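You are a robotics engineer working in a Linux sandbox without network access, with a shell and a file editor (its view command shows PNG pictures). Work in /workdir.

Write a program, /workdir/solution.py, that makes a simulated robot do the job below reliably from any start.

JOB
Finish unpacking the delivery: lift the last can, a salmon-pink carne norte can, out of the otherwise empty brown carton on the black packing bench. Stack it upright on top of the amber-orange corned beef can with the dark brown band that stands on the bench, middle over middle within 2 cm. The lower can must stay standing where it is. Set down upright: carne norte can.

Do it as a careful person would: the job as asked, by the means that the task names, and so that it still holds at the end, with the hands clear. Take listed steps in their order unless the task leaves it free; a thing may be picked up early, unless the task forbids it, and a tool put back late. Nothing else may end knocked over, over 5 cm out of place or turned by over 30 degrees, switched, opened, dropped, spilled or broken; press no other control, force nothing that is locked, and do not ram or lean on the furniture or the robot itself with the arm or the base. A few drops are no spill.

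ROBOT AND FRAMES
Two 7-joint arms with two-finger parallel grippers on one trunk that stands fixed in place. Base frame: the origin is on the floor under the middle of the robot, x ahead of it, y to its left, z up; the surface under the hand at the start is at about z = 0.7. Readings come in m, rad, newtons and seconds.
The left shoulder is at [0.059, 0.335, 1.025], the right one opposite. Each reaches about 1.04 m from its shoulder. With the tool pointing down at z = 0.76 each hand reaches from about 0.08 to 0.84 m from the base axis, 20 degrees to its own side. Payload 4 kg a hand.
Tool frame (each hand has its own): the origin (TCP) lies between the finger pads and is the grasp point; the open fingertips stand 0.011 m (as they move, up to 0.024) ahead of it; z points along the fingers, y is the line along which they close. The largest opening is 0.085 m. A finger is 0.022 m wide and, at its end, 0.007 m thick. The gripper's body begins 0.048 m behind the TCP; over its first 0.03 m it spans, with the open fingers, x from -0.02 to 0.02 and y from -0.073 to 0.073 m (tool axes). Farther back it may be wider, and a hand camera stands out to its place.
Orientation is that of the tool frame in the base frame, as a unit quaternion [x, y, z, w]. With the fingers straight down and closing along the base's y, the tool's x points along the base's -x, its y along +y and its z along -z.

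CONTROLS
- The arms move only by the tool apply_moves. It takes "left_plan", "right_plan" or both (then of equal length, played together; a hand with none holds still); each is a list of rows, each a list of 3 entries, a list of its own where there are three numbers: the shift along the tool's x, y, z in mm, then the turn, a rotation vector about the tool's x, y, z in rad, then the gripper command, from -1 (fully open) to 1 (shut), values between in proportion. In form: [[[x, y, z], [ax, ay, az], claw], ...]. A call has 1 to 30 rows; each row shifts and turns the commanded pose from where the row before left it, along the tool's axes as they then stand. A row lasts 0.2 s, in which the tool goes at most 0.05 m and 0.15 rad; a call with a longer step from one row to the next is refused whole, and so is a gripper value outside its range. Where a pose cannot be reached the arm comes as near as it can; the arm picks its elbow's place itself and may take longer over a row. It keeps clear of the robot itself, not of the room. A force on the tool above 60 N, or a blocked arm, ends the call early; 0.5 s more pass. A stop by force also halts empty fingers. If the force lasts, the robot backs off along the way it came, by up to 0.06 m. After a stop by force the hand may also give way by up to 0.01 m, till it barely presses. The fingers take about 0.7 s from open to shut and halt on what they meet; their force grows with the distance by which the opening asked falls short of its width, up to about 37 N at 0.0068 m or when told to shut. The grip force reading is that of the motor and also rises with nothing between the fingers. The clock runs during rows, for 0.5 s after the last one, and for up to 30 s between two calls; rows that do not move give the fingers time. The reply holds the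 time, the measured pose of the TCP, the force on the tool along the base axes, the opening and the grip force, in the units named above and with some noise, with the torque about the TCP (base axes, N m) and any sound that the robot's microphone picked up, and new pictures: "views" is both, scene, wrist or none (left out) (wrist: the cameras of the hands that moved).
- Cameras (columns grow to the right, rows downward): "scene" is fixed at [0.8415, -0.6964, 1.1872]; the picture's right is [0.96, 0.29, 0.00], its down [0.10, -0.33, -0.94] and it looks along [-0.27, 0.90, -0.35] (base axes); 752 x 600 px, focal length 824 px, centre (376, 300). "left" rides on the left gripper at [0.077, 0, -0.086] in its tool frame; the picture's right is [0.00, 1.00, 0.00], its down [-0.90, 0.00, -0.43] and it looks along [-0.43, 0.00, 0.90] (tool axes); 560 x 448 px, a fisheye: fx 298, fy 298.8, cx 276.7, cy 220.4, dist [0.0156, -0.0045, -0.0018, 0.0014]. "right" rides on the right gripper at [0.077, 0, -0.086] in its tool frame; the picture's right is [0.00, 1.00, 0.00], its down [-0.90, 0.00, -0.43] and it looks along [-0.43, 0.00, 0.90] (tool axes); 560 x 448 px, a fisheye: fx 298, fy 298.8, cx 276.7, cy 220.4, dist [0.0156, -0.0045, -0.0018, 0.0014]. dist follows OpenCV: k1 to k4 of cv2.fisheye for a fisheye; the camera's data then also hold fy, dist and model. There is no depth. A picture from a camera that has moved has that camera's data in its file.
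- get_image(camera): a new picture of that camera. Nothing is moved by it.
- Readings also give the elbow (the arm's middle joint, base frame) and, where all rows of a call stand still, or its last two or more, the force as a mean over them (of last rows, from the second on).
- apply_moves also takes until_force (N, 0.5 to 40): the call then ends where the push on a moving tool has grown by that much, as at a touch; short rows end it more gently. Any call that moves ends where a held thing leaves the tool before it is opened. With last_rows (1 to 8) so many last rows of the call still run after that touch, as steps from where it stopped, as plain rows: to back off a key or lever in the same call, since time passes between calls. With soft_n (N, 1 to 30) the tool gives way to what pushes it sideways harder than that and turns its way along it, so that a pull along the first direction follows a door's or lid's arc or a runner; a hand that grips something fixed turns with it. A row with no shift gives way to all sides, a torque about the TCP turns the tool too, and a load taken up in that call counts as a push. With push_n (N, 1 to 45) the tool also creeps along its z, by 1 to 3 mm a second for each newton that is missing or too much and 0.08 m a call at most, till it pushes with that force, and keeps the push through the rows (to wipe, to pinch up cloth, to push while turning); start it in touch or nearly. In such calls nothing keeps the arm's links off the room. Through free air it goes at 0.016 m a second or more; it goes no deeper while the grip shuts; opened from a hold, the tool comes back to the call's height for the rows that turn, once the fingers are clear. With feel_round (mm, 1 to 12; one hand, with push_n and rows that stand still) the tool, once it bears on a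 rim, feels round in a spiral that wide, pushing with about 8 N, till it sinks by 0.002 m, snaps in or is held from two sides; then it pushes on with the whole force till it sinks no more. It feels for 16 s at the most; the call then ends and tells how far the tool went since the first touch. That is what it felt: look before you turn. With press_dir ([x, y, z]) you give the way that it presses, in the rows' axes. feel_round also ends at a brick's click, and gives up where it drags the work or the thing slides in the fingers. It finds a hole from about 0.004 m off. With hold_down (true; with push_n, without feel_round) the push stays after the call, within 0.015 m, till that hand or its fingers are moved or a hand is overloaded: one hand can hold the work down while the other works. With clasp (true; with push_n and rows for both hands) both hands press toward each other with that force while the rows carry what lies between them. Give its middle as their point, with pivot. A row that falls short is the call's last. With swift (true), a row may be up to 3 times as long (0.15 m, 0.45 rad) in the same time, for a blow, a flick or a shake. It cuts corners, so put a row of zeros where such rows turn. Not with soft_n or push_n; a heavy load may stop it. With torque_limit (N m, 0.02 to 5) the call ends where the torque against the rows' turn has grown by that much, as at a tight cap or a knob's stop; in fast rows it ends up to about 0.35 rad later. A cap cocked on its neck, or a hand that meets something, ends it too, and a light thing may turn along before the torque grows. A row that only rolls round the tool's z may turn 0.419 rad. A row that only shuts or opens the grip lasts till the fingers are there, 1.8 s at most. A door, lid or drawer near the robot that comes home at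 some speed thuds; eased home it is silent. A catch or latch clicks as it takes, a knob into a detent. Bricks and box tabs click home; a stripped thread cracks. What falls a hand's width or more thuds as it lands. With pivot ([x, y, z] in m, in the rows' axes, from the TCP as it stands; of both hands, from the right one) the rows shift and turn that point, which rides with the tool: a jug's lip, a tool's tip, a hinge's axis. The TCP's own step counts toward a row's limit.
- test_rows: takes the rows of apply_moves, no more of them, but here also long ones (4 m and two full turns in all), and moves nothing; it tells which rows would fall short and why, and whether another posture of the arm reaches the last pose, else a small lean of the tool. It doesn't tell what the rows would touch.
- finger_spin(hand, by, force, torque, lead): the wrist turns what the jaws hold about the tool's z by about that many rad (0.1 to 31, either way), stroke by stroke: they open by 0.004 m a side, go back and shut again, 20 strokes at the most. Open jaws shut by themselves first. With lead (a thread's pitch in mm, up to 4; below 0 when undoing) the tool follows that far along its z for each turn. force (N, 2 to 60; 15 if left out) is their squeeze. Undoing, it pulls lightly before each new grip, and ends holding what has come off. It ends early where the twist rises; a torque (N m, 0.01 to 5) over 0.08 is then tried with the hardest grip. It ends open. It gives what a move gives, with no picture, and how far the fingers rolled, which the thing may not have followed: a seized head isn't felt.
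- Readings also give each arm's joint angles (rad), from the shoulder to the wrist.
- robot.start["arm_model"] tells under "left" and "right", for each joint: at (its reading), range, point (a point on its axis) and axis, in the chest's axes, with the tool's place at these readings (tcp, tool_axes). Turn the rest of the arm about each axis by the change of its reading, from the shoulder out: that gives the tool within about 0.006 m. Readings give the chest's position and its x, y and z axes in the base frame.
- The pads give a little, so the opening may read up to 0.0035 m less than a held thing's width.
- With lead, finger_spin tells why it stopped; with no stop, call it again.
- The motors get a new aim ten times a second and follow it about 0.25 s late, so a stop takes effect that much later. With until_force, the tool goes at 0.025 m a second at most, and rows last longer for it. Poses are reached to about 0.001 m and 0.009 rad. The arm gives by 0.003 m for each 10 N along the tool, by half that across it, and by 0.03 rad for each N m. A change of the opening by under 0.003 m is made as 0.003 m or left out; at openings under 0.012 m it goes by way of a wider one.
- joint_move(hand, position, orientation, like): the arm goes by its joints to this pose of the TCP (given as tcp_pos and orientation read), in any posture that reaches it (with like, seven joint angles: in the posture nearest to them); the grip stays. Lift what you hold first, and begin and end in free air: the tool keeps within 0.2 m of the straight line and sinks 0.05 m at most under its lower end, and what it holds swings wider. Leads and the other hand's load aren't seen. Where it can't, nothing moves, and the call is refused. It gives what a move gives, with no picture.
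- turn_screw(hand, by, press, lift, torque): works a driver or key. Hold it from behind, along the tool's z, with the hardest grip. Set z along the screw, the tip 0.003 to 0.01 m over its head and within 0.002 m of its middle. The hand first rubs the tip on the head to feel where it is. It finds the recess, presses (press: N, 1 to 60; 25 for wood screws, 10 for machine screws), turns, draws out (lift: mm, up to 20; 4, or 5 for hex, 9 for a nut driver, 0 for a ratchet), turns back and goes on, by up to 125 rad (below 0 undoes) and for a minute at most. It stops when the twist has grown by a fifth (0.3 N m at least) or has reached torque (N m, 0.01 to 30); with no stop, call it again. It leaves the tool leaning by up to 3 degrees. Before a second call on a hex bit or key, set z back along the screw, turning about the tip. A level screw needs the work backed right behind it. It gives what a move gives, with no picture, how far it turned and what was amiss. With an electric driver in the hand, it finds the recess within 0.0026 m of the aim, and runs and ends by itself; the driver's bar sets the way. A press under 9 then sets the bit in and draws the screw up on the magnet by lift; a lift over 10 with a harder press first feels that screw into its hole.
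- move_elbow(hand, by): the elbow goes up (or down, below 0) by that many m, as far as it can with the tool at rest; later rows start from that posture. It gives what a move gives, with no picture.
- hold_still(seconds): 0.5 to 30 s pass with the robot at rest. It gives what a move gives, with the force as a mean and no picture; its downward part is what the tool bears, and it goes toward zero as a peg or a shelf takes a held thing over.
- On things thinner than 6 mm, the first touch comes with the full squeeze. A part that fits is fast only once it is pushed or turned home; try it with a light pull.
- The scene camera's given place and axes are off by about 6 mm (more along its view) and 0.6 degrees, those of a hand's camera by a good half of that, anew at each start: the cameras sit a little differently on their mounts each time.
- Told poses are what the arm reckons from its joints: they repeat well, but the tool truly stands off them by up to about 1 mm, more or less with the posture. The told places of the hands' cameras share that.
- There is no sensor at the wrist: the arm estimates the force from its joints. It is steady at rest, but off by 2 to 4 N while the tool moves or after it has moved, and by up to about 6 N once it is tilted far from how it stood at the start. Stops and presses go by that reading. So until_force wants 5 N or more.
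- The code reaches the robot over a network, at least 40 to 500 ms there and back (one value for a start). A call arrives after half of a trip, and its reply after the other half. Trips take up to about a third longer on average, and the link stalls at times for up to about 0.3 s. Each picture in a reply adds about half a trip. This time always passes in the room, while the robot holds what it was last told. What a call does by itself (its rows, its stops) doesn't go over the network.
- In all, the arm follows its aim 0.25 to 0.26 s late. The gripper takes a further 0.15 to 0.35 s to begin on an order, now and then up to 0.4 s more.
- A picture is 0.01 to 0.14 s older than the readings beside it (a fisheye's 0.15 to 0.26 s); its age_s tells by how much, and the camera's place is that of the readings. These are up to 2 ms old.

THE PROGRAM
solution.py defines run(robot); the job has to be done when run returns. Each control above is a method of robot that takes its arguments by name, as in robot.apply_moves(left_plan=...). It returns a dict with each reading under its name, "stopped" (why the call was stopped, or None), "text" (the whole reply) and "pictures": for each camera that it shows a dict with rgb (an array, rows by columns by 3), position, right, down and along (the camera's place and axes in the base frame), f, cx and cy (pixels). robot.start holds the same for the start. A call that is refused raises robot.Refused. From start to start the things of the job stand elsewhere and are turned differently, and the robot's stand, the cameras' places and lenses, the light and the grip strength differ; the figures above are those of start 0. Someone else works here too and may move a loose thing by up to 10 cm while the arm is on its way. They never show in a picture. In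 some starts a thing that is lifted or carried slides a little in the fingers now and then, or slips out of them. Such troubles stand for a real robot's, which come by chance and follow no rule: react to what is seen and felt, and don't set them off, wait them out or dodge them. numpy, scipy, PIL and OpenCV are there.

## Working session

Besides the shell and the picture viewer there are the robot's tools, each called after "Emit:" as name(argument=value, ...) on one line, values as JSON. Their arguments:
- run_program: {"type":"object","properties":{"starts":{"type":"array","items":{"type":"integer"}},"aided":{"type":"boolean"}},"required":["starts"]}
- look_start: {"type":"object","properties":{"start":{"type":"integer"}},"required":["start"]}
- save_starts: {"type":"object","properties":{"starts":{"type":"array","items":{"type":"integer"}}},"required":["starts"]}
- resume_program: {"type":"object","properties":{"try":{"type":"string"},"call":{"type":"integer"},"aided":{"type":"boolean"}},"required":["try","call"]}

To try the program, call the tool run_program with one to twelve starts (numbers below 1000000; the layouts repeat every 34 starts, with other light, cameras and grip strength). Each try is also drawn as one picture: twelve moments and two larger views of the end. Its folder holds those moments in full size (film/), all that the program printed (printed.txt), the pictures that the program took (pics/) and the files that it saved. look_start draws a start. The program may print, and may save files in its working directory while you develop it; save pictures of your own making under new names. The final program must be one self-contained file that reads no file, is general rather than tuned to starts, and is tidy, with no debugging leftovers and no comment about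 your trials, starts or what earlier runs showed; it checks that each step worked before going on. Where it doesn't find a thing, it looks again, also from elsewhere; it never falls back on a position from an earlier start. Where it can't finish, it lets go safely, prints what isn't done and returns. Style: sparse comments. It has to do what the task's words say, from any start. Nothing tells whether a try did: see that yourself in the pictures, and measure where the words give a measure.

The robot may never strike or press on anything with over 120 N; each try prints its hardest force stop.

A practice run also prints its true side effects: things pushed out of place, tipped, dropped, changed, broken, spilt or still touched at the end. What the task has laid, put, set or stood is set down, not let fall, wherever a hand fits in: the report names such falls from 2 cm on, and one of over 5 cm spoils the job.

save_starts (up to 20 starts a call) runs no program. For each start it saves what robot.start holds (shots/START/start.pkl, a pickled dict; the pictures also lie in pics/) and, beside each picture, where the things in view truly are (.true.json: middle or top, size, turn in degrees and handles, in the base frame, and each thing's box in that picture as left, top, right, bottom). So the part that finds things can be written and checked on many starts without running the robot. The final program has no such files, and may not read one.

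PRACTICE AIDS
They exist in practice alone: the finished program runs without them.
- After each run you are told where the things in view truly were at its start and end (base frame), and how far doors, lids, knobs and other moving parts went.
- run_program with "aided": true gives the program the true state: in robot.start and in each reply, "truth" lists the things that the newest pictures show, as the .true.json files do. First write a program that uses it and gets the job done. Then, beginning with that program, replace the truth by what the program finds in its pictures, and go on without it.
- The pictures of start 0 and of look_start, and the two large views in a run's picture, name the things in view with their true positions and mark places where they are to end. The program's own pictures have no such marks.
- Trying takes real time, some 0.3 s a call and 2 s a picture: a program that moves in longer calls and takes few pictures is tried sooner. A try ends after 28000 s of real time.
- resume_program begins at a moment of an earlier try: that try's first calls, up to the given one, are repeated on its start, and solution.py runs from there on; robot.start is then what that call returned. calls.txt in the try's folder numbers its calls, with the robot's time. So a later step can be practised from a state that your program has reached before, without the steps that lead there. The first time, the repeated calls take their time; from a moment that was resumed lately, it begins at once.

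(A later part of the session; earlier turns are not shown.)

```bash
cd /workdir; ls; ls dev; wc -l dev/p*.py; cat dev/p1_base.py dev/p2_view.py dev/p3_cans.py
```

```text
dev
pics
runs
shots
solution.py
start0
aided1.py
build.sh
cal.pkl
cam.py
data.py
debug.py
exp_hook.py
geom.py
head.py
kin.py
labels.pkl
m0.png
m1.png
m2.png
mont.py
mont2.py
p1_base.py
p2_view.py
p3_cans.py
p4_carton.py
p5_rig.py
p6_job.py
rep.sh
show.py
summ.py
summ2.py
t1.py
t10.py
t11.py
t2.py
t3.py
t4.py
t5.py
t6.py
t7.py
t8.py
t9.py
trace.py
   87 dev/p1_base.py
  140 dev/p2_view.py
   85 dev/p3_cans.py
   85 dev/p4_carton.py
   81 dev/p5_rig.py
  367 dev/p6_job.py
  845 total
"""Lift the carne norte can out of its carton and stack it on the corned beef can."""
import itertools

import cv2
import numpy as np
from scipy.ndimage import gaussian_filter, maximum_filter
from scipy.optimize import least_squares
from scipy.spatial.transform import Rotation

HANDS = ("left", "right")
SIDE = {"left": 1, "right": -1}
UP = np.array([0.0, 0.0, 1.0])
BENCH = 0.7
RADIUS, HEIGHT = 0.0263, 0.088
NEST = 0.004  # how far a can's foot sinks into the rim of the can below
WIDEST, OPENING = 0.085, 0.075
CAMERA, CAMERA_PITCH = np.array([0.077, 0.0, -0.086]), 0.445
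WRIST, REACH = 0.3095, (0.33, 0.731)  # wrist behind the TCP, and its range from the shoulder
CARRY = BENCH + 0.205  # height of the carried can's foot


# ---------------------------------------------------------------- geometry

def unit(v):
    v = np.asarray(v, float)
    return v / np.linalg.norm(v, axis=-1, keepdims=True)


def turn(vector):
    return Rotation.from_rotvec(vector).as_matrix()


def level(angle):
    return np.stack([np.cos(angle), np.sin(angle), np.zeros_like(angle)], -1)


def heading(v):
    return np.arctan2(v[1], v[0])


def apart(a, b):
    return np.linalg.norm((np.asarray(a) - b)[..., :2], axis=-1)


def grid(*axes):
    return np.array(list(itertools.product(*axes)), float)


def tool_axes(yaw, tilt):
    """Fingers lean from straight down toward yaw and close level; the camera rides on top."""
    z = np.sin(tilt)[..., None] * level(yaw) - np.cos(tilt)[..., None] * UP
    y = level(yaw - np.pi / 2)
    return np.stack([np.cross(y, z), y, z], -1)


def hand_parts(opening):
    """Convex parts of the hand, each as spheres (x, y, z, radius) in the tool frame."""
    half, tip = opening / 2, 0.024 - 0.013 * (opening / WIDEST) ** 2
    parts = [
        grid([0], [0], np.arange(-0.125, -0.33, -0.008), [0.038]),
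        grid([-0.02, 0.02], [-0.038, 0.038], [-0.05, -0.105], [0]),
        grid([-0.056, -0.035], [-0.018, 0.018], [-0.128, -0.116, -0.104, -0.092], [0]),
        grid([0.072, 0.099], [-0.014, 0.014], [-0.12, -0.092], [0]),
        grid([0.045, 0.08], [-0.047, 0.047], [-0.17, -0.143], [0]),
    ]
    links = [(half, tip - 0.04), (half + 0.031, tip - 0.048), (0.07, -0.095), (0.012, -0.075)]
    for s in (-1, 1):
        parts.append(grid([-0.011, 0.011], [s * half, s * (half + 0.009)], [tip, tip - 0.02, tip - 0.04], [0]))
        parts.append(np.array([(x, s * y, z, 0) for x in (-0.018, 0.018) for y, z in links]))
    return parts


def clearance(places, axes, boxes):
    """The gap between the open hand, at each of these poses, and the boxes."""
    spheres = np.vstack(hand_parts(OPENING))
    points = places[:, None] + spheres[:, :3] @ axes.transpose(0, 2, 1)
    gap = points[..., 2] - BENCH
    for middle, frame, half in boxes:
        out = np.abs((points - middle) @ frame) - half
        gap = np.minimum(gap, np.linalg.norm(np.maximum(out, 0), axis=-1) + np.minimum(out.max(-1), 0))
    return (gap - spheres[:, 3]).min(1)


def tool_pose(reading, hand):
    return np.array(reading[hand + "_tcp_pos"]), Rotation.from_quat(reading[hand + "_orientation"]).as_matrix()


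# ---------------------------------------------------------------- pictures

class Camera:
    """What is learnt about one camera: its colour cast and how it truly sits on its mount."""

    def __init__(self):
        self.gain = None
        self.shift, self.twist = np.zeros(3), np.zeros(3)


class View:
    def __init__(self, name, picture, reading, camera):
        self.name, self.lens, self.camera = name, picture, camera
        self.told_place = np.array(picture["position"], float)
        self.told_axes = np.column_stack([picture["right"], picture["down"], picture["along"]])
        rgb = picture["rgb"].astype(np.float32)
        self.free = self.unhidden(rgb.shape[:2], reading)
        if camera.gain is None:
            bench = grid(np.arange(0.35, 0.7, 0.01), np.arange(-0.2, 0.3, 0.01), [BENCH])
            seen = self.read(cv2.blur(rgb, (5, 5)), bench)[self.sees(bench)] + 1
            camera.gain = np.median(seen.mean(1, keepdims=True) / seen, 0) if len(seen) > 30 else np.ones(3)
        self.rgb = rgb * camera.gain.astype(np.float32)
        self.log = np.log(self.rgb + 12)
        self.grey = np.log(self.rgb.mean(2) + 12)

    @property
    def place(self):
        return self.told_place + self.told_axes @ self.camera.shift

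    @property
    def axes(self):
        return self.told_axes @ turn(self.camera.twist)

    def project(self, points):
        lens = self.lens
        x, y, z = np.moveaxis((points - self.place) @ self.axes, -1, 0)
        if lens.get("model") == "fisheye":
            r = np.hypot(x, y) + 1e-9
            angle = np.minimum(np.arctan2(r, z), 1.7)
            scale = angle * np.polyval([*lens["dist"][::-1], 1], angle ** 2) / r
        else:
            scale = 1 / np.maximum(z, 0.01)
        return np.stack([lens["cx"] + lens["f"] * x * scale, lens["cy"] + lens.get("fy", lens["f"]) * y * scale], -1)

    def read(self, image, points):
        pixels = self.project(points).reshape(-1, 2).astype(np.float32)
        block = np.pad(pixels, ((0, -len(pixels) % 1024), (0, 0))).reshape(-1, 1024, 2)
        values = cv2.remap(image, block, None, cv2.INTER_LINEAR).reshape(-1, *image.shape[2:])
        return values[:len(pixels)].reshape(points.shape[:-1] + image.shape[2:])

    def sees(self, points):
        before_fingers = np.linalg.norm(points - self.place, axis=-1) < 0.125
        return (self.read(self.free, points) > 0.9) | before_fingers

    def pixel(self, point):
        return np.linalg.norm(point - self.place) / self.lens["f"]

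    def unhidden(self, shape, reading):
        free = np.zeros(shape, np.float32)
        free[3:-3, 3:-3] = 1
        if self.lens.get("model") == "fisheye":
            v, u = np.indices(shape)
            free[np.hypot(u - self.lens["cx"], v - self.lens["cy"]) > 1.05 * self.lens["f"]] = 0
        for hand in HANDS:
            p, axes = tool_pose(reading, hand)
            parts = hand_parts(reading[hand + "_grip_width"])
            for part in parts[1:2] + parts[5:] if hand == self.name else parts:
                corners = part[:, None, :3] + part[:, None, 3:] * np.vstack([np.eye(3), -np.eye(3)])
                points = p + corners.reshape(-1, 3) @ axes.T
                points = points[(points - self.place) @ self.axes[:, 2] > 0]
                if len(points) > 2:
                    cv2.fillConvexPoly(free, cv2.convexHull(self.project(points).astype(np.int32)), 0)
        return free


def ring_peaks(view, centre, half, step, radii, floor):
    """Round bright outlines on the level plane through centre, best first, as (score, middle, radius)."""
    offsets = np.arange(-half, half, step)
    points = centre + np.stack([*np.meshgrid(offsets, offsets, indexing="ij"), np.zeros((len(offsets),) * 2)], -1)
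    smooth = cv2.GaussianBlur(view.grey, (0, 0), max(0.6, 0.7 * step / view.pixel(centre)))
    gx, gy = np.gradient(view.read(smooth, points), step / 0.001)
    free = cv2.erode(view.sees(points).astype(np.float32), np.ones((3, 3)))
    weight = free / (np.hypot(gx, gy) + 0.06)
    scores = []
    for radius in radii:
        n = int(radius / step) + 3
        x, y = np.mgrid[-n:n + 1, -n:n + 1]
        r = np.hypot(x, y) + 1e-9
        ring = np.exp(-((r - radius / step) / 0.9) ** 2)
        ring /= ring.sum()
        edge = cv2.filter2D(gx * weight, -1, -ring * x / r) + cv2.filter2D(gy * weight, -1, -ring * y / r)
        scores.append(edge / np.maximum(cv2.filter2D(free, -1, ring), 0.75))
    best, which = np.max(scores, 0), np.argmax(scores, 0)
    peaks = np.argwhere((best == maximum_filter(best, int(0.03 / step))) & (best > floor))
    found = [(best[i, j], points[i, j], radii[which[i, j]]) for i, j in peaks]
    return sorted(found, key=lambda f: -f[0])


def fit_rim(view, middle, radius):
    """Fit the lid's outer edge; gives its middle in space, ranged by its size, and the share of edge that fits."""
    spokes = level(np.arange(96) * np.pi / 48)
    pixel = view.pixel(middle)
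    for window in (0.0015 + 1.5 * pixel, 0.0005 + 1.5 * pixel, 0.0003 + 1.2 * pixel):
        rs = radius + np.linspace(-1, 1, 31) * window
        points = middle + spokes[:, None] * rs[:, None]
        reach = spokes[:, None] * 0.7 * pixel
        drop = view.read(view.grey, points - reach) - view.read(view.grey, points + reach)
        drop = cv2.GaussianBlur((drop + np.roll(drop, 1, 0) + np.roll(drop, -1, 0)) / 3, (7, 1), 0)
        at, strength = drop.argmax(1), drop.max(1)
        good = view.sees(points[:, 15]) & (strength > 0.04) & (at > 0) & (at < 30)
        if good.sum() < 30:
            return None, 0.0
        design = np.column_stack([spokes[good, :2], np.ones(good.sum())])
        weight = base = np.minimum(strength[good], 0.3)
        for _ in range(6):
            fit = np.linalg.lstsq(design * weight[:, None], rs[at[good]] * weight, rcond=None)[0]
            miss = (design @ fit - rs[at[good]]) / (0.0002 + 0.5 * pixel)
            weight = base / (1 + miss ** 2)
        middle, radius = middle + np.append(fit[:2], 0), fit[2]
    size = radius - 0.35 * pixel
    return view.place + (middle - view.place) * RADIUS / size, (np.abs(miss) < 1.2).sum() / len(spokes)


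def lid_near(view, guess, within=0.015):
    """The middle of a level lid that lies about at guess, or None. Of its rings the outermost counts."""
    if not view.sees(guess + 0.02 * level(np.arange(6.0))).any():
        return None
    spread = max(0.002, RADIUS * 0.02 / np.linalg.norm(guess - view.place))
    fits = []
    for radius in RADIUS + np.arange(-spread, spread + 0.001, 0.001):
        peaks = [p for p in ring_peaks(view, guess, within + 0.04, 0.001, [radius], 0.25) if apart(p[1], guess) < within]
        fits += [fit_rim(view, *peak[1:]) for peak in peaks[:1]]
    enough = max([0.5] + [share - 0.2 for _, share in fits])
    return min((p for p, share in fits if share > enough), key=lambda p: np.linalg.norm(p - view.place), default=None)


def on_level(view, point, z):
    return view.place + (point - view.place) * (z - view.place[2]) / (point[2] - view.place[2])


def hue_saturation_value(rgb):
    hsv = cv2.cvtColor(rgb.reshape(1, -1, 3) / 255, cv2.COLOR_RGB2HSV).reshape(rgb.shape)
    return (hsv[..., 0] + 90) % 360 - 90, hsv[..., 1], hsv[..., 2]


def read_label(view, top):
    """'beef', 'carne' or 'other' for the can that stands under this lid; None if its side is not in view."""
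    toward = view.place - top
    side = top + RADIUS * level(heading(toward) + np.linspace(-0.9, 0.9, 20))
    band, body = (side - np.linspace(*span, 12)[:, None, None] * UP for span in ((0.008, 0.017), (0.036, 0.078)))
    seen = view.sees(body)
    if np.linalg.norm(toward[:2]) < 0.3 * toward[2] or seen.mean() < 0.6:
        return None
    hue, saturation, value = (c[seen] for c in hue_saturation_value(view.read(view.rgb, body)))
    vivid = saturation >= np.median(saturation)
    hue, saturation, value = (np.median(c[vivid]) for c in (hue, saturation, value))
    band_value = np.percentile(hue_saturation_value(view.read(view.rgb, band))[2], 35)
    if saturation > 0.38 and band_value < 0.85 * value:
        if -5 < hue < 18:
            return "carne"
        if 20 < hue < 35 and saturation > 0.5:
            return "beef"
    return "other"


class Can:
    """A can standing in one place, with every sighting of its lid there."""

    def __init__(self, top):
        self.top, self.stands_on, self.gone = top, BENCH, False
        self.sightings, self.votes = [], []

    def add(self, view, point):
        self.sightings.append((view, (point - view.place) @ view.axes))
        self.votes.append(read_label(view, on_level(view, point, self.top[2])))

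    def share(self, kind):
        return self.votes.count(kind) / (len(self.votes) - self.votes.count(None) + 0.5)


def adjust(cameras, cans):
    """Solve for the cameras' true mounts and the cans' places from all sightings."""
    names = list(cameras)
    rows = [(names.index(view.name), k, view.told_place, view.told_axes, seen, view.lens["f"])
            for k, can in enumerate(cans) for view, seen in can.sightings]
    if not rows:
        return
    which, lid, place, axes, seen, focal = (np.array(column) for column in zip(*rows))
    distance = np.linalg.norm(seen, axis=1)
    blur = distance / focal / RADIUS
    spread = np.array([[0.003, 0.003, 0.005, 0.005, 0.005, 0.005, 0.5]]) * [[1.8 if n == "scene" else 1] for n in names]
    tops, heights = np.array([can.top for can in cans]), [can.stands_on + HEIGHT for can in cans]

    def unpack(x):
        return x[:spread.size].reshape(spread.shape) * spread, tops + x[spread.size:].reshape(-1, 3) / 1000

    def misses(x):
        mount, lids = unpack(x)
        local = np.einsum("ni,nij->nj", lids[lid] - place, axes) - mount[which, :3]
        local -= np.cross(mount[which, 3:6], local)
        far = np.linalg.norm(local, axis=1)
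        aside = (local / far[:, None] - unit(seen)) * (distance / (0.0003 + 0.25 * distance / focal))[:, None]
        along = (far / distance - 1 - mount[which, 6] * blur) / (0.004 + 0.3 * blur)
        each = np.column_stack([aside, along])
        each /= (1 + (each ** 2).sum(1, keepdims=True) / 8) ** 0.4
        return np.concatenate([each.ravel(), x[:spread.size], (lids[:, 2] - heights) / 0.001])

    mount, lids = unpack(least_squares(misses, np.zeros(spread.size + tops.size), max_nfev=40).x)
    for name, m in zip(names, mount):
        cameras[name].shift, cameras[name].twist = m[:3], m[3:6]
    for can, top in zip(cans, lids):
        can.top = top


def standing_lids(view):
    """Lids at the height of a can that stands on the bench or in the carton."""
    found = []
    for _, middle, radius in ring_peaks(view, np.array([0.65, 0, BENCH + HEIGHT]), 0.7, 0.002,
                                        [0.025, 0.027, 0.029], 0.4)[:8]:
        point, share = fit_rim(view, middle, radius)
        if share > 0.6 and -0.05 < (point[2] - middle[2]) / (view.place[2] - middle[2]) < 0.12:
            found.append(point)
    return found
```

```bash
cd /workdir; cat dev/p4_carton.py dev/p5_rig.py; cat dev/debug.py dev/build.sh dev/rep.sh
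```

```text
def foot_near(view, guess):
    """Where the salmon label's round lower end lies on the upright plane through guess that faces the view."""
    toward = level(heading(view.place - guess))
    across, step, centre = np.cross(UP, toward), 0.0004, np.array([140, 170])
    u, v = np.meshgrid((np.arange(281) - centre[0]) * step, (np.arange(281) - centre[1]) * step)
    label = guess + 0.005 * UP
    rgb = view.read(view.rgb, label + u[..., None] * across + v[..., None] * UP)
    rays = label + 0.0258 * level(np.linspace(0, 2 * np.pi, 90)) - view.place
    ring = view.place - label + rays * ((label - view.place) @ toward / (rays @ toward))[:, None]
    arc = np.column_stack([ring @ across, ring[:, 2]]) / step + centre
    hull = cv2.convexHull((16 * np.vstack([arc, arc + [0, 300]])).astype(np.int32))
    shape = cv2.fillConvexPoly(np.zeros(u.shape, np.float32), hull, 1, shift=4)
    kernel = (cv2.GaussianBlur(shape, (0, 0), 1.5) - cv2.GaussianBlur(shape, (0, 0), 5))[50:-75, 50:-50]
    match = cv2.matchTemplate(rgb[..., 0] - rgb[..., 1], kernel, cv2.TM_CCORR) / kernel.clip(0).sum()
    match = cv2.resize(match, None, fx=5, fy=5, interpolation=cv2.INTER_CUBIC)
    rise, shift = ((np.array(np.unravel_index(match.argmax(), match.shape)) - 2) / 5 - 50) * step
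    return guess + shift * across + rise * UP if match.max() > 8 and abs(shift) < 0.019 else None


class Carton:
    """The open carton. Its shape is given about its own middle, with heights over the bench."""

    RIM = np.array([[-0.094, 0.180, 0.174], [-0.066, -0.185, 0.174], [0.089, -0.123, 0.174], [0.090, 0.182, 0.174]])
    FLOOR = np.array([[-0.083, 0.175, 0.004], [-0.050, -0.168, 0.004], [0.090, -0.147, 0.004], [0.097, 0.179, 0.004]])
    FLAP_TIPS = {0: np.array([[-0.129, 0.165, 0.1], [-0.095, -0.163, 0.1]]),
                 2: np.array([[0.108, -0.115, 0.257], [0.120, 0.173, 0.257]]),
                 3: np.array([[0.080, 0.219, 0.24], [-0.090, 0.219, 0.24]])}

    def __init__(self, views):
        lines = [(c[i], c[(i + 1) % 4]) for c in (self.RIM, self.FLOOR) for i in range(4)]
        lines += self.FLAP_TIPS.values()
        del lines[4]
        marks = [(complex(*p[:2]), np.exp(-2j * (heading(b - a) + np.pi / 2)), a[2]) for a, b in lines
                 for p in np.linspace(a, b, int(apart(a, b) / 0.02))]
        spots, normals, heights = (np.array(column) for column in zip(*marks))
        corner, step, n = 0.05 - 0.8j, 0.002, (700, 800)
        plane = np.moveaxis(np.indices(n + (1,))[..., 0], 0, -1) * step + [corner.real, corner.imag, BENCH]
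        maps = {z: self.edges(views, plane + z * UP) for z in set(heights)}

        def search(blur, xs, ys, yaws):
            soft = {z: gaussian_filter(m, blur) for z, m in maps.items()}
            best = (-1,)
            for yaw in yaws:
                cells = (spots * np.exp(1j * yaw) - corner) / step
                score = sum((soft[z][np.ix_(xs + round(c.real), ys + round(c.imag))] * normal * np.exp(-2j * yaw)).real
                            for c, normal, z in zip(cells, normals, heights)) / len(spots)
                i, j = np.unravel_index(score.argmax(), score.shape)
                best = max(best, (score[i, j], xs[i], ys[j], yaw))
            return best

        _, x, y, yaw = search(2.5, np.arange(200, 560, 4), np.arange(-240, 240, 4), np.radians(np.arange(0, 360, 3)))
        near = np.arange(-6, 7)
        self.score, x, y, yaw = search(0.7, x + near, y + near, yaw + np.radians(near / 2))
        self.middle, self.axes = np.array([x * step, y * step, BENCH]), turn(yaw * UP)

    @staticmethod
    def edges(views, plane):
        """Edge strength and doubled direction, as complex numbers, on a level plane."""
        total, count = 0, 0.5
        for view in views:
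            gx, gy = np.gradient(view.read(cv2.GaussianBlur(view.log, (0, 0), 0.8), plane), axis=(0, 1))
            edge, seen = ((gx + 1j * gy) ** 2).sum(-1), view.sees(plane)
            total, count = total + seen * edge / (np.abs(edge) + 0.01), count + seen
        return (total / count).astype(np.complex64)

    def contains(self, point):
        local = (point - self.middle) @ self.axes
        return cv2.pointPolygonTest(self.RIM[:, :2].astype(np.float32), tuple(local[:2]), False) > 0

    def boxes(self):
        """Walls and standing flaps, thickened outward, as (middle, axes, half sizes)."""
        rim, floor = (c @ self.axes.T + self.middle for c in (self.RIM, self.FLOOR))
        faces = [(i, (floor[i] + floor[(i + 1) % 4]) / 2) for i in range(4)]
        faces += [(i, self.axes @ self.FLAP_TIPS[i].mean(0) + self.middle) for i in (2, 3)]
        boxes = []
        for i, far in faces:
            a, b = rim[i], rim[(i + 1) % 4]
            along, out = unit(b - a), unit(np.cross(b - a, far - a))
            across = np.cross(out, along)
            out *= np.sign(out @ np.cross(along, UP))
            half = np.array([apart(a, b) / 2, (far - a) @ across / 2, 0.016])
            boxes.append(((a + b) / 2 + across * half[1] + 0.014 * out, np.column_stack([along, across, out]), half))
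        return boxes


# ---------------------------------------------------------------- the robot

class Rig:
    """Moves the hands and takes pictures."""

    def __init__(self, robot):
        self.robot, self.reading = robot, dict(robot.start)
        self.cameras = {name: Camera() for name in (*HANDS, "scene")}
        self.opening = dict.fromkeys(HANDS, WIDEST)
        chest, axes = np.array(self.reading["chest position"]), np.array(self.reading["chest axes"])
        self.shoulder = {hand: chest + self.reading["arm_model"][hand]["point"][1] @ axes for hand in HANDS}

    def pose(self, hand):
        return tool_pose(self.reading, hand)

    def holds(self, hand):
        return self.opening[hand] == 0 and self.reading[hand + "_grip_width"] > 0.03

    def stretch(self, hand, place, axes):
        return np.linalg.norm(place - WRIST * axes[..., 2] - self.shoulder[hand], axis=-1)

    def reaches(self, hand, place, axes):
        stretch = self.stretch(hand, place, axes)
        return (stretch > REACH[0]) & (stretch < REACH[1])

    def within(self, hand, place, axes):
        """The pose, drawn level toward the shoulder as far as the arm's length demands."""
        arm = place - WRIST * axes[:, 2] - self.shoulder[hand]
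        excess = max(0.0, 1 - np.sqrt(REACH[1] ** 2 - arm[2] ** 2) / np.hypot(*arm[:2]))
        return place - excess * arm * [1, 1, 0], axes

    def row(self, hand, shift=(0, 0, 0), spin=(0, 0, 0)):
        return [[1000 * float(v) for v in shift], [float(v) for v in spin], 1 - 2 * self.opening[hand] / WIDEST]

    def rows(self, hand, path, step):
        rows, (place, axes) = [], self.pose(hand)
        for goal, goal_axes in path:
            spin = Rotation.from_matrix(axes.T @ goal_axes).as_rotvec()
            n = int(max(np.linalg.norm(goal - place) / step, np.linalg.norm(spin) / 0.14)) + 1
            rows += [self.row(hand, (goal - place) @ axes @ turn(spin * k / n) / n, spin / n) for k in range(n)]
            place, axes = goal, goal_axes
        return rows

    def go(self, paths, step=0.03, rest=2, **guard):
        """Move each named hand through its poses. False if the motion was stopped."""
        plans = {hand: self.rows(hand, path, step) for hand, path in paths.items()}
        count = max(map(len, plans.values())) + rest
        plans = {hand + "_plan": rows + [self.row(hand)] * (count - len(rows)) for hand, rows in plans.items()}
        for first in range(0, count, 30):
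            reply = self.robot.apply_moves(**{key: rows[first:first + 30] for key, rows in plans.items()}, **guard)
            self.reading.update(reply)
            if reply["stopped"]:
                return False
        return True

    def settle(self, hand, place, axes, tolerance, **how):
        """Go to the pose and take up what is left of the way. False if it is not reached."""
        for _ in range(3):
            if not self.go({hand: [(place, axes)]}, **how):
                return False
            miss = np.linalg.norm(self.pose(hand)[0] - place)
            if miss < tolerance:
                break
        return miss < tolerance + 0.002

    def grip(self, hand, opening):
        self.opening[hand] = opening
        self.go({hand: []}, rest=6)

    def rise(self, hand, height):
        place, axes = self.pose(hand)
        if place[2] < height - 0.005:
            path = [self.within(hand, np.append(place[:2], z), axes) for z in np.linspace(place[2], height, 4)[1:]]
            return self.go({hand: path}, step=0.016)
        return True

    def view(self, name):
        self.reading.update(self.robot.get_image(camera=name))
        return View(name, self.reading["pictures"][name], self.reading, self.cameras[name])


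# ---- dev only
import re, pickle, traceback, builtins, time
_out = open('out.txt', 'w')
_T, _LOG, _depth = {}, [], [0]
np.set_printoptions(suppress=True, precision=1, linewidth=200)
def _p(*a): builtins.print(*a, file=_out, flush=True)
def _true(n):
    t = _T.get(n)
    return None if t is None else np.array(t['centre'])
def _state():
    c, b = _T.get('carne norte can'), _T.get('corned beef can')
    return '' if not c or not b else '%s t%s b %s' % (np.round(1000 * np.array(c['centre'])).astype(int), c['tilt'], np.round(1000 * np.array(b['centre'][:2])).astype(int))
class _Spy:
    def __init__(s, robot):
        s.r, s.start, s.Refused, s.n = robot, robot.start, robot.Refused, 0
        s.note('start', robot.start)
    def note(s, tag, r):
        for t in r.get('truth', []): _T[t['name']] = t
        _LOG.append((tag, {k: v for k, v in r.items() if k != 'text'}))
    def get_image(s, **k):
        r = s.r.get_image(**k); s.n += 1; s.note('%s%d' % (_where[-1], s.n), r); return r
    def apply_moves(s, **k):
        r = s.r.apply_moves(**k); s.n += 1; s.note('move%d' % s.n, r)
        if r['stopped'] and _where[-1] != 'touch_down': _p('   stop in', _where[-1], 'call', s.n, r['stopped'], r['left_tcp_pos'], r['right_tcp_pos'], r['left_force'], r['right_force'])
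        return r
_where = ['top']
def _wrap(name, more=None):
    f = getattr(Job, name)
    def g(self, *a, **k):
        _where.append(name)
        try: r = f(self, *a, **k)
        finally: _where.pop()
        try: extra = more(self, r, *a) if more else r
        except Exception as e: extra = repr(e)
        _p('%3d %5.0fs' % (self.rig.robot.n, self.rig.reading.get('clock', 0)), name, re.sub(r'array|np.float64|[(),]', '', str(extra)), '|', _state())
        return r
    setattr(Job, name, g)
def _err(p, n, dz=0.044):
    t = _true(n)
    return (p * 1000) if t is None or p is None else (p - t - dz * UP) * 1000
_wrap('survey', lambda s, r: (_err(r.top, 'carne norte can'), _err(s.beef.top, 'corned beef can'), round(s.carton.score, 2), [(c.top[:2].round(2).tolist(), ''.join((v or '-')[0] for v in c.votes)) for c in s.cans]))
_wrap('plan_grip', lambda s, r, *a: (s.hand, round(np.degrees(heading(r[1][:, 2]))), round(np.degrees(s.tilt)), r[0][2].round(3).item(), clearance((a[0] + r[0])[None], r[1][None], s.obstacles(a[0])) * 1000))
_wrap('approach', lambda s, r, *a: r is not None); _wrap('find_beef'); _wrap('seat'); _wrap('stack'); _wrap('take_again'); _wrap('put_back')
_wrap('take', lambda s, r, *a: (r, _err(a[0], 'carne norte can'), s.lid_bias * 1000, s.rig.reading[s.hand + '_grip_width']))
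_wrap('carry', lambda s, r: (r, r and round(np.degrees(heading(s.rig.pose(s.hand)[1][:, 2]))), r and _err(s.aim, 'corned beef can'), r and s.aim_from_side is not None and _err(s.aim_from_side, 'corned beef can')))
_wrap('follow_slide', lambda s, r: s.foot * 1000)
_wrap('line_up', lambda s, r: (r, s.foot * 1000, round(np.degrees(s.tilt), 1)))
_wrap('touch_down', lambda s, r, *a: r and round(r * 1000, 1)); _wrap('hook_in')
_wrap('stacked_lid', lambda s, r: r is not None and (r - s.aim) * 1000)
_run = run
def run(robot):
    spy = _Spy(robot)
    try: _run(spy)
    except Exception:
        _p(traceback.format_exc()); raise
    finally:
        pickle.dump(_LOG, open('log.pkl', 'wb'))
#!/bin/sh
cd /workdir; cat dev/p[1-9]_*.py > solution.py
[ "$1" = debug ] && cat dev/debug.py >> solution.py
python -c "exec(open('solution.py').read().replace(\"open('out.txt', 'w')\",'None'))" && wc -l solution.py
#!/bin/sh
# brief report of a batch: rep.sh 010
cd /workdir; for d in runs/$1_*; do echo "== $d"; grep -v -E "plan_grip|approach True|follow_slide|seat True|hook_in True|stack True" $d/out.txt | awk '{ if ($3=="touch_down") printf "td %s ", $4; else print }' | sed -e 's/\[\[0\..*|/|/' -e 's/  */ /g' | cut -c1-${2:-130}; done
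```

```bash
cd /workdir; cat -n dev/p6_job.py
```

```text
     1	
     2	
     3	# ---------------------------------------------------------------- the job
     4	
     5	class Unfinished(Exception):
     6	    pass
     7	
     8	
     9	class Job:
    10	    LOOKOUTS = [(0.64, 0.2, 1.1, 0.0), (0.5, 0.16, 1.1, 0.0), (0.72, 0.16, 1.14, -0.3), (0.5, 0.4, 1.12, -0.6)]
    11	    OFFSETS = np.array([(0, 0), (-2.5, 0), (2.5, 0), (0, 2.5), (0, -2.5), (0, 0)]) / 1000
    12	
    13	    def __init__(self, robot):
    14	        self.rig = Rig(robot)
    15	        self.cans, self.standing = [], []
    16	        self.carton = self.beef = None
    17	        self.hand = self.tilt = self.foot = self.origin = None
    18	        self.aim = self.aim_from_side = None
    19	
    20	    @property
    21	    def other(self):
    22	        return HANDS[self.hand == "left"]
    23	
    24	    # Looking
    25	
    26	    def note(self, views, slack=0.012):
    27	        """Enter the lids in these views; returns the cans that they show."""
    28	        shown = []
    29	        for view in views:
    30	            for point in standing_lids(view):
    31	                ray = unit(point - view.place)
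    32	                misses = [np.linalg.norm(unit(can.top - view.place) - ray) + can.gone for can in self.cans]
    33	                if misses and min(misses) < slack + 0.4 * slack / np.linalg.norm(point - view.place):
    34	                    can = self.cans[np.argmin(misses)]
    35	                else:
    36	                    can = Can(on_level(view, point, BENCH + HEIGHT))
    37	                    self.cans.append(can)
    38	                can.add(view, point)
    39	                shown += [can] * (can not in shown)
    40	            adjust(self.rig.cameras, self.cans)
    41	        return shown
    42	
    43	    def choose(self, cans, kind):
    44	        def odds(can):
    45	            packed = self.carton is not None and self.carton.contains(can.top)
    46	            return can.share(kind) + (packed if kind == "carne" else -packed)
    47	
    48	        return max((can for can in cans if odds(can) > 0.45), key=lambda can: odds(can) * len(can.sightings), default=None)
    49	
    50	    def lookout(self, hand, number):
    51	        x, y, z, yaw = self.LOOKOUTS[number]
    52	        return np.array([x, y * SIDE[hand], z]), tool_axes(yaw * SIDE[hand], 0.49)
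    53	
    54	    def begin(self):
    55	        """Note the first pictures, then turn both hands so that their cameras ride on the far side."""
    56	        rig = self.rig
    57	        self.note([View(n, rig.reading["pictures"][n], rig.reading, rig.cameras[n]) for n in rig.cameras], 0.03)
    58	        halfway = {hand: [(np.array([0.55, 0.25 * s, 1.08]), tool_axes(-s * np.pi / 2, 0.0))] for hand, s in SIDE.items()}
    59	        if not rig.go(halfway):
    60	            raise Unfinished("the arms are blocked")
    61	        self.note([rig.view(hand) for hand in HANDS], 0.03)
    62	
    63	    def survey(self):
    64	        """Find the carton and both cans; returns the carne norte can."""
    65	        rig, views, shown = self.rig, [], []
    66	        for hand in HANDS:
    67	            rig.rise(hand, 1.0)
    68	            rig.opening[hand] = WIDEST
    69	        for number in range(len(self.LOOKOUTS)):
    70	            rig.go({hand: [self.lookout(hand, number)] for hand in HANDS})
    71	            views += [rig.view(hand) for hand in HANDS]
    72	            shown += [can for can in self.note(views[-2:] + [rig.view("scene")], 0.018) if can not in shown]
    73	            carton = Carton(views)
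    74	            if carton.score > 0.2:
    75	                self.carton = carton
    76	            carne, self.beef = self.choose(shown, "carne"), self.choose(shown, "beef")
    77	            if self.carton and carne and self.beef:
    78	                self.standing = shown
    79	                if self.carton.contains(carne.top):
    80	                    carne.stands_on = BENCH + Carton.FLOOR[0, 2]
    81	                    adjust(rig.cameras, self.cans)
    82	                return carne
    83	        missing = "carton" if not self.carton else "corned beef can" if carne else "carne norte can"
    84	        raise Unfinished(f"no standing {missing} is in sight")
    85	
    86	    def obstacles(self, around):
    87	        tops = [can.top for can in self.standing if apart(can.top, around) > 1.5 * RADIUS]
    88	        half = np.array([RADIUS, RADIUS, HEIGHT / 2])
    89	        return self.carton.boxes() + [(top - half[2] * UP, np.eye(3), half) for top in tops]
    90	
    91	    # Taking the can
    92	
    93	    def plan_grip(self, top, hands):
    94	        """The deepest, most upright grip that the arm reaches with room around the hand."""
    95	        options = grid(np.radians(np.arange(-75, 76, 5)), np.radians(np.arange(24, 56)), [0.008, 0.012, 0.016, 0.02, 0.025])
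    96	        yaw, tilt, depth = options.T
    97	        places, axes = top - depth[:, None] * UP, tool_axes(yaw, tilt)
    98	        gap = clearance(places, axes, self.obstacles(top))
    99	        merit = np.minimum(gap, 0.011) + 0.3 * depth - 0.006 * tilt - 0.0005 * np.abs(yaw) + 3 * np.minimum(gap - 0.004, 0)
   100	        merits = [np.where(self.rig.reaches(hand, places, axes) & (gap > -0.004), merit, -1) for hand in hands]
   101	        which, best = np.unravel_index(np.argmax(merits), np.shape(merits))
   102	        if merits[which][best] == -1:
   103	            raise Unfinished("no hand can reach the carne norte can")
   104	        self.hand, self.tilt = hands[which], tilt[best]
   105	        return places[best] - top, axes[best]
   106	
   107	    def sight(self, can, top):
   108	        """Where the hand's camera now sees the can's lid, which was at top, or None."""
   109	        view = self.rig.view(self.hand)
   110	        lid = lid_near(view, top)
   111	        if lid is None:
   112	            return None
   113	        if apart(on_level(view, lid, top[2]), can.top) < 0.002:
   114	            can.add(view, lid)
   115	            adjust(self.rig.cameras, self.cans)
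   116	            lid = view.place + view.axes @ can.sightings[-1][1]
   117	        return on_level(view, lid, can.top[2])
   118	
   119	    def approach(self, can):
   120	        """Bring the open fingers round the can, looking again on the way. Returns its lid, or None if it has moved."""
   121	        rig = self.rig
   122	        offset, axes = self.plan_grip(can.top, HANDS)
   123	        hand, other = self.hand, self.other
   124	        rig.opening[hand] = OPENING
   125	        above = [rig.within(hand, can.top + offset + rise * UP, axes) for rise in (0.28, 0.21)]
   126	        top = self.sight(can, can.top) if rig.go({hand: above, other: [self.lookout(other, 3)]}) else None
   127	        if top is None:
   128	            return None
   129	        offset, axes = self.plan_grip(top, [hand])
   130	        for rises, step in (((0.19, 0.06), 0.015), ((0.03, 0), 0.01)):
   131	            path = [rig.within(hand, top + offset + rise * UP, axes) for rise in rises]
   132	            seen = self.sight(can, top) if rig.go({hand: path}, step=step, until_force=10) else None
   133	            if seen is None or apart(seen, top) > 0.005:
   134	                return None
   135	            top = seen
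   136	        return top
   137	
   138	    def take(self, top):
   139	        """Shut the fingers on the can whose lid is at top. False if they don't hold it."""
   140	        rig = self.rig
   141	        lid = lid_near(rig.view(self.hand), top)
   142	        self.lid_bias = np.zeros(3) if lid is None else np.clip(lid - top, -0.003, 0.003)
   143	        self.origin = place, axes = rig.pose(self.hand)
   144	        self.foot = (top - HEIGHT * UP - place) @ axes * [1, 0, 1]
   145	        rig.grip(self.hand, 0)
   146	        return rig.holds(self.hand)
   147	
   148	    def follow_slide(self):
   149	        """Take up how far the lid has slid between the fingers."""
   150	        place, axes = self.rig.pose(self.hand)
   151	        expected = place + axes @ self.foot + HEIGHT * UP
   152	        lid = lid_near(self.rig.view(self.hand), expected, 0.02)
   153	        if lid is not None:
   154	            slide = (lid - self.lid_bias - expected) @ axes
   155	            if abs(slide[1]) < 0.003:
   156	                self.foot = self.foot + slide * [1, 0, 1]
   157	
   158	    # Carrying it
   159	
   160	    def plan_place(self):
   161	        """The hand's yaw over the lower can, and how far back it has to stand for its camera to see that can."""
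   162	        hand, top, axes = self.hand, self.beef.top, tool_axes(0.0, self.tilt)
   163	        camera, foot = axes @ CAMERA, axes @ self.foot
   164	        lid_edge = foot + [RADIUS, 0, HEIGHT] - camera
   165	        drop = CARRY - foot[2] + camera[2] - top[2]
   166	        back = camera[0] - foot[0] + max(lid_edge[0], 0) * drop / -lid_edge[2] + RADIUS + 0.015
   167	        yaws = np.radians(np.arange(-80, 81, 5))
   168	        axes = tool_axes(yaws, np.full_like(yaws, self.tilt))
   169	        places = top - axes @ self.foot
   170	        looks = places - back * level(yaws) + (CARRY - top[2]) * UP
   171	        stretch = np.array([self.rig.stretch(hand, p, axes) for p in (places, looks)])
   172	        spare = np.minimum(stretch - REACH[0], REACH[1] - 0.02 - stretch).min(0)
   173	        gap = np.minimum(spare + 0.015, clearance(places, axes, self.obstacles(top)))
   174	        best = np.argmax(100 * np.minimum(gap, 0.015) - np.abs(yaws - 0.5 * heading(top - self.rig.shoulder[hand])))
   175	        return yaws[best], (looks[best], axes[best])
   176	
   177	    def side_pose(self, yaw):
   178	        """The free hand's pose for a view of the stack from the side, along the line on which the fingers close."""
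   179	        target, options = self.beef.top + 0.02 * UP, []
   180	        for swing in sorted(np.radians(np.arange(-40, 41, 5)), key=abs):
   181	            camera = target + 0.27 * level(yaw + swing + SIDE[self.other] * np.pi / 2) + 0.3 * UP
   182	            along = unit(target - camera)
   183	            right = np.cross(along, level(yaw + swing))
   184	            z = np.cos(CAMERA_PITCH) * along + np.sin(CAMERA_PITCH) * level(yaw + swing)
   185	            axes = np.column_stack([np.cross(right, z), right, z])
   186	            options.append((camera - axes @ CAMERA, axes))
   187	        return max(options, key=lambda pose: min(self.rig.stretch(self.other, *pose), REACH[0]))
   188	
   189	    def carry(self):
   190	        """Bring the held can beside the lower can and sight that can's lid. False if the held can is lost."""
   191	        rig, hand, other = self.rig, self.hand, self.other
   192	        place, axes = rig.pose(hand)
   193	        rig.rise(hand, CARRY - (axes @ self.foot)[2])
   194	        place, axes = rig.pose(hand)
   195	        way_out = [(place - 0.15 * self.carton.axes[:, 0], axes)] if self.carton.contains(place) else []
   196	        for _ in range(5):
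   197	            if not rig.holds(hand):
   198	                return False
   199	            yaw, look = self.plan_place()
   200	            if not (rig.go({hand: way_out + [look]}, step=0.025) and rig.go({other: [self.side_pose(yaw)]})):
   201	                continue
   202	            way_out = []
   203	            views = [rig.view(hand), rig.view(other)]
   204	            shown = self.note(views)
   205	            lids = [lid_near(view, self.beef.top, 0.01) for view in views]
   206	            if self.beef in shown and lids[0] is not None:
   207	                self.aim, self.aim_from_side = (
   208	                    None if lid is None else on_level(view, lid, self.beef.top[2]) for view, lid in zip(views, lids))
   209	                return rig.holds(hand)
   210	            self.find_beef(shown)
   211	        raise Unfinished("the corned beef can could not be sighted closely")
   212	
   213	    def find_beef(self, shown):
   214	        rig = self.rig
   215	        for number in (None, 3, 1, 0):
   216	            if number is not None:
   217	                rig.go({self.other: [self.lookout(self.other, number)]})
   218	                shown = self.note([rig.view(self.other), rig.view("scene")], 0.018)
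   219	            beef = self.choose(shown, "beef")
   220	            if beef:
   221	                self.standing = [can for can in self.standing if can is not self.beef] + [beef]
   222	                self.beef = beef
   223	                return
   224	        raise Unfinished("the corned beef can is no longer in sight")
   225	
   226	    # Stacking it
   227	
   228	    def foot_pose(self, point, lean=0.0):
   229	        axes = tool_axes(heading(self.rig.pose(self.hand)[1][:, 1]) + np.pi / 2, self.tilt + lean)
   230	        return point - axes @ self.foot, axes
   231	
   232	    def foot_place(self):
   233	        place, axes = self.rig.pose(self.hand)
   234	        return place + axes @ self.foot
   235	
   236	    def line_up(self):
   237	        """Hold the can plumb over the lower one: its lid is seen from above, its foot from the side."""
   238	        rig, hand = self.rig, self.hand
   239	        here = self.foot_place()
   240	        height = max(here[2], self.aim[2] + 0.03)
   241	        path = [self.foot_pose(np.append(spot[:2], height)) for spot in (here, self.aim)]
   242	        path.append(self.foot_pose(np.append(self.aim[:2], min(height, self.aim[2] + 0.05))))
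   243	        if not (rig.go({hand: path}, step=0.02)
   244	                and rig.go({hand: [self.foot_pose(self.aim + 0.03 * UP)]}, step=0.01, until_force=10)):
   245	            return False
   246	        self.follow_slide()
   247	        view = rig.view(self.other)
   248	        foot = foot_near(view, self.foot_place())
   249	        if foot is not None and self.aim_from_side is not None:
   250	            axes = rig.pose(hand)[1]
   251	            forward, across = np.cross(UP, axes[:, 1]), level(heading(view.place - foot) + np.pi / 2)
   252	            swing = ((foot - self.aim_from_side) - (self.foot_place() - self.aim)) @ across / (forward @ across)
   253	            swing *= swing ** 2 / (swing ** 2 + 0.001 ** 2)
   254	            self.foot = self.foot + swing * forward @ axes
   255	            self.tilt -= swing / HEIGHT
   256	        return rig.holds(hand)
   257	
   258	    def touch_down(self, spot, lean=0.0):
   259	        """Lower the can gently; returns how far its foot is then under the rim's level, or None if nothing bears it."""
   260	        free = self.rig.go({self.hand: [self.foot_pose(spot - 0.014 * UP, lean)]}, step=0.002, until_force=5)
   261	        return None if free or not self.rig.holds(self.hand) else spot[2] - self.foot_place()[2]
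   262	
   263	    def hook_in(self, offset):
   264	        """Dip one edge of the foot inside the lower can's rim, draw it against the rim, straighten and set down.
   265	
   266	        Returns whether the foot sank in, or None if nothing bears the can."""
   267	        rig, hand, lean = self.rig, self.hand, 0.16
   268	        sideways = rig.pose(hand)[1][:, 1]
   269	        forward = np.cross(UP, sideways)
   270	        spot = self.aim + offset[0] * forward + offset[1] * sideways
   271	        if not rig.settle(hand, *self.foot_pose(spot + 0.004 * forward + 0.016 * UP, lean), 0.0008, step=0.005):
   272	            return None
   273	        first = self.touch_down(spot + 0.004 * forward, lean)
   274	        if first is None:
   275	            return None
   276	        rig.go({hand: [self.foot_pose(self.foot_place() + 0.0008 * UP, lean)]})
   277	        hooked = np.append((spot - 0.0015 * forward)[:2], self.foot_place()[2])
   278	        rig.go({hand: [self.foot_pose(hooked, lean)]}, step=0.0015)
   279	        rig.go({hand: [self.foot_pose(hooked - share * NEST * UP, lean * (1 - share)) for share in (0.25, 0.5, 0.75, 1)]})
   280	        last = self.touch_down(spot - 0.0007 * forward)
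   281	        return None if last is None else last > max(first + 0.002, 0.0015)
   282	
   283	    def seat(self):
   284	        """Set the held can down on the lower one, inside its rim if it will go. False if it finds no support."""
   285	        for offset in self.OFFSETS:
   286	            sank = self.hook_in(offset) if self.line_up() else None
   287	            if sank is None:
   288	                return False
   289	            if sank:
   290	                self.aim = np.append(self.foot_place()[:2], self.aim[2])
   291	                break
   292	        return True
   293	
   294	    def let_go(self):
   295	        self.rig.grip(self.hand, OPENING)
   296	        self.rig.rise(self.hand, self.rig.pose(self.hand)[0][2] + 0.09)
   297	
   298	    def stacked_lid(self):
   299	        """The upper can's lid, if it stands on the lower can."""
   300	        expected = self.aim + (HEIGHT - NEST) * UP
   301	        view = self.rig.view(self.hand)
   302	        lid = lid_near(view, expected, 0.03)
   303	        return on_level(view, lid, expected[2]) if lid is not None and abs(lid[2] - expected[2]) < 0.02 else None
   304	
   305	    def take_again(self, top):
   306	        rig, hand = self.rig, self.hand
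   307	        offset, axes = self.plan_grip(top, [hand])
   308	        path = [(top + offset + rise * UP, axes) for rise in (0.09, 0)]
   309	        return rig.go({hand: path}, step=0.01, until_force=8) and self.take(top) \
   310	            and self.seat()
   311	
   312	    def stack(self):
   313	        """Set the held can on the lower one and check it; a can left askew on the rim is seated anew."""
   314	        while not (self.carry() and self.seat()):
   315	            self.misses += 1
   316	            if not self.rig.holds(self.hand):
   317	                return False
   318	            if self.misses > 4:
   319	                raise Unfinished("the can found no seat on the corned beef can")
   320	        for tries_left in (2, 1, 0):
   321	            self.let_go()
   322	            top = self.stacked_lid()
   323	            if top is None:
   324	                return False
   325	            if apart(top, self.aim) < (0.0035 if tries_left else 0.015):
   326	                return True
   327	            if tries_left and not self.take_again(top) and self.rig.holds(self.hand):
   328	                return self.stack()
   329	        return False
   330	
   331	    def put_back(self):
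   332	        rig, hand = self.rig, self.hand
   333	        place, axes = self.origin
   334	        rig.rise(hand, CARRY - (axes @ self.foot)[2])
   335	        height = (rig.pose(hand)[0][2] - place[2]) * UP
   336	        over = rig.within(hand, place + height, axes)
   337	        rig.go({hand: [(over[0] - 0.15 * self.carton.axes[:, 0], axes), over]}, step=0.02)
   338	        rig.go({hand: [rig.within(hand, place + share * height, axes) for share in (0.3, -0.1)]}, step=0.005, until_force=6)
   339	        self.let_go()
   340	
   341	    def work(self):
   342	        self.begin()
   343	        self.misses = 0
   344	        for _ in range(8):
   345	            can = self.survey()
   346	            top = self.approach(can)
   347	            can.gone = True
   348	            if top is not None and self.take(top) and self.stack():
   349	                return
   350	            self.withdraw()
   351	        raise Unfinished("the carne norte can could not be brought onto the corned beef can")
   352	
   353	    def withdraw(self):
   354	        if self.hand is not None:
   355	            if self.rig.holds(self.hand):
   356	                self.put_back()
   357	            self.rig.rise(self.hand, 1.02)
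   358	
   359	
   360	def run(robot):
   361	    job = Job(robot)
   362	    try:
   363	        job.work()
   364	        print("Done: the carne norte can stands on the corned beef can.")
   365	    except (Unfinished, robot.Refused) as reason:
   366	        print(f"Not done: the carne norte can is not stacked, as {reason}.")
   367	    job.withdraw()
```

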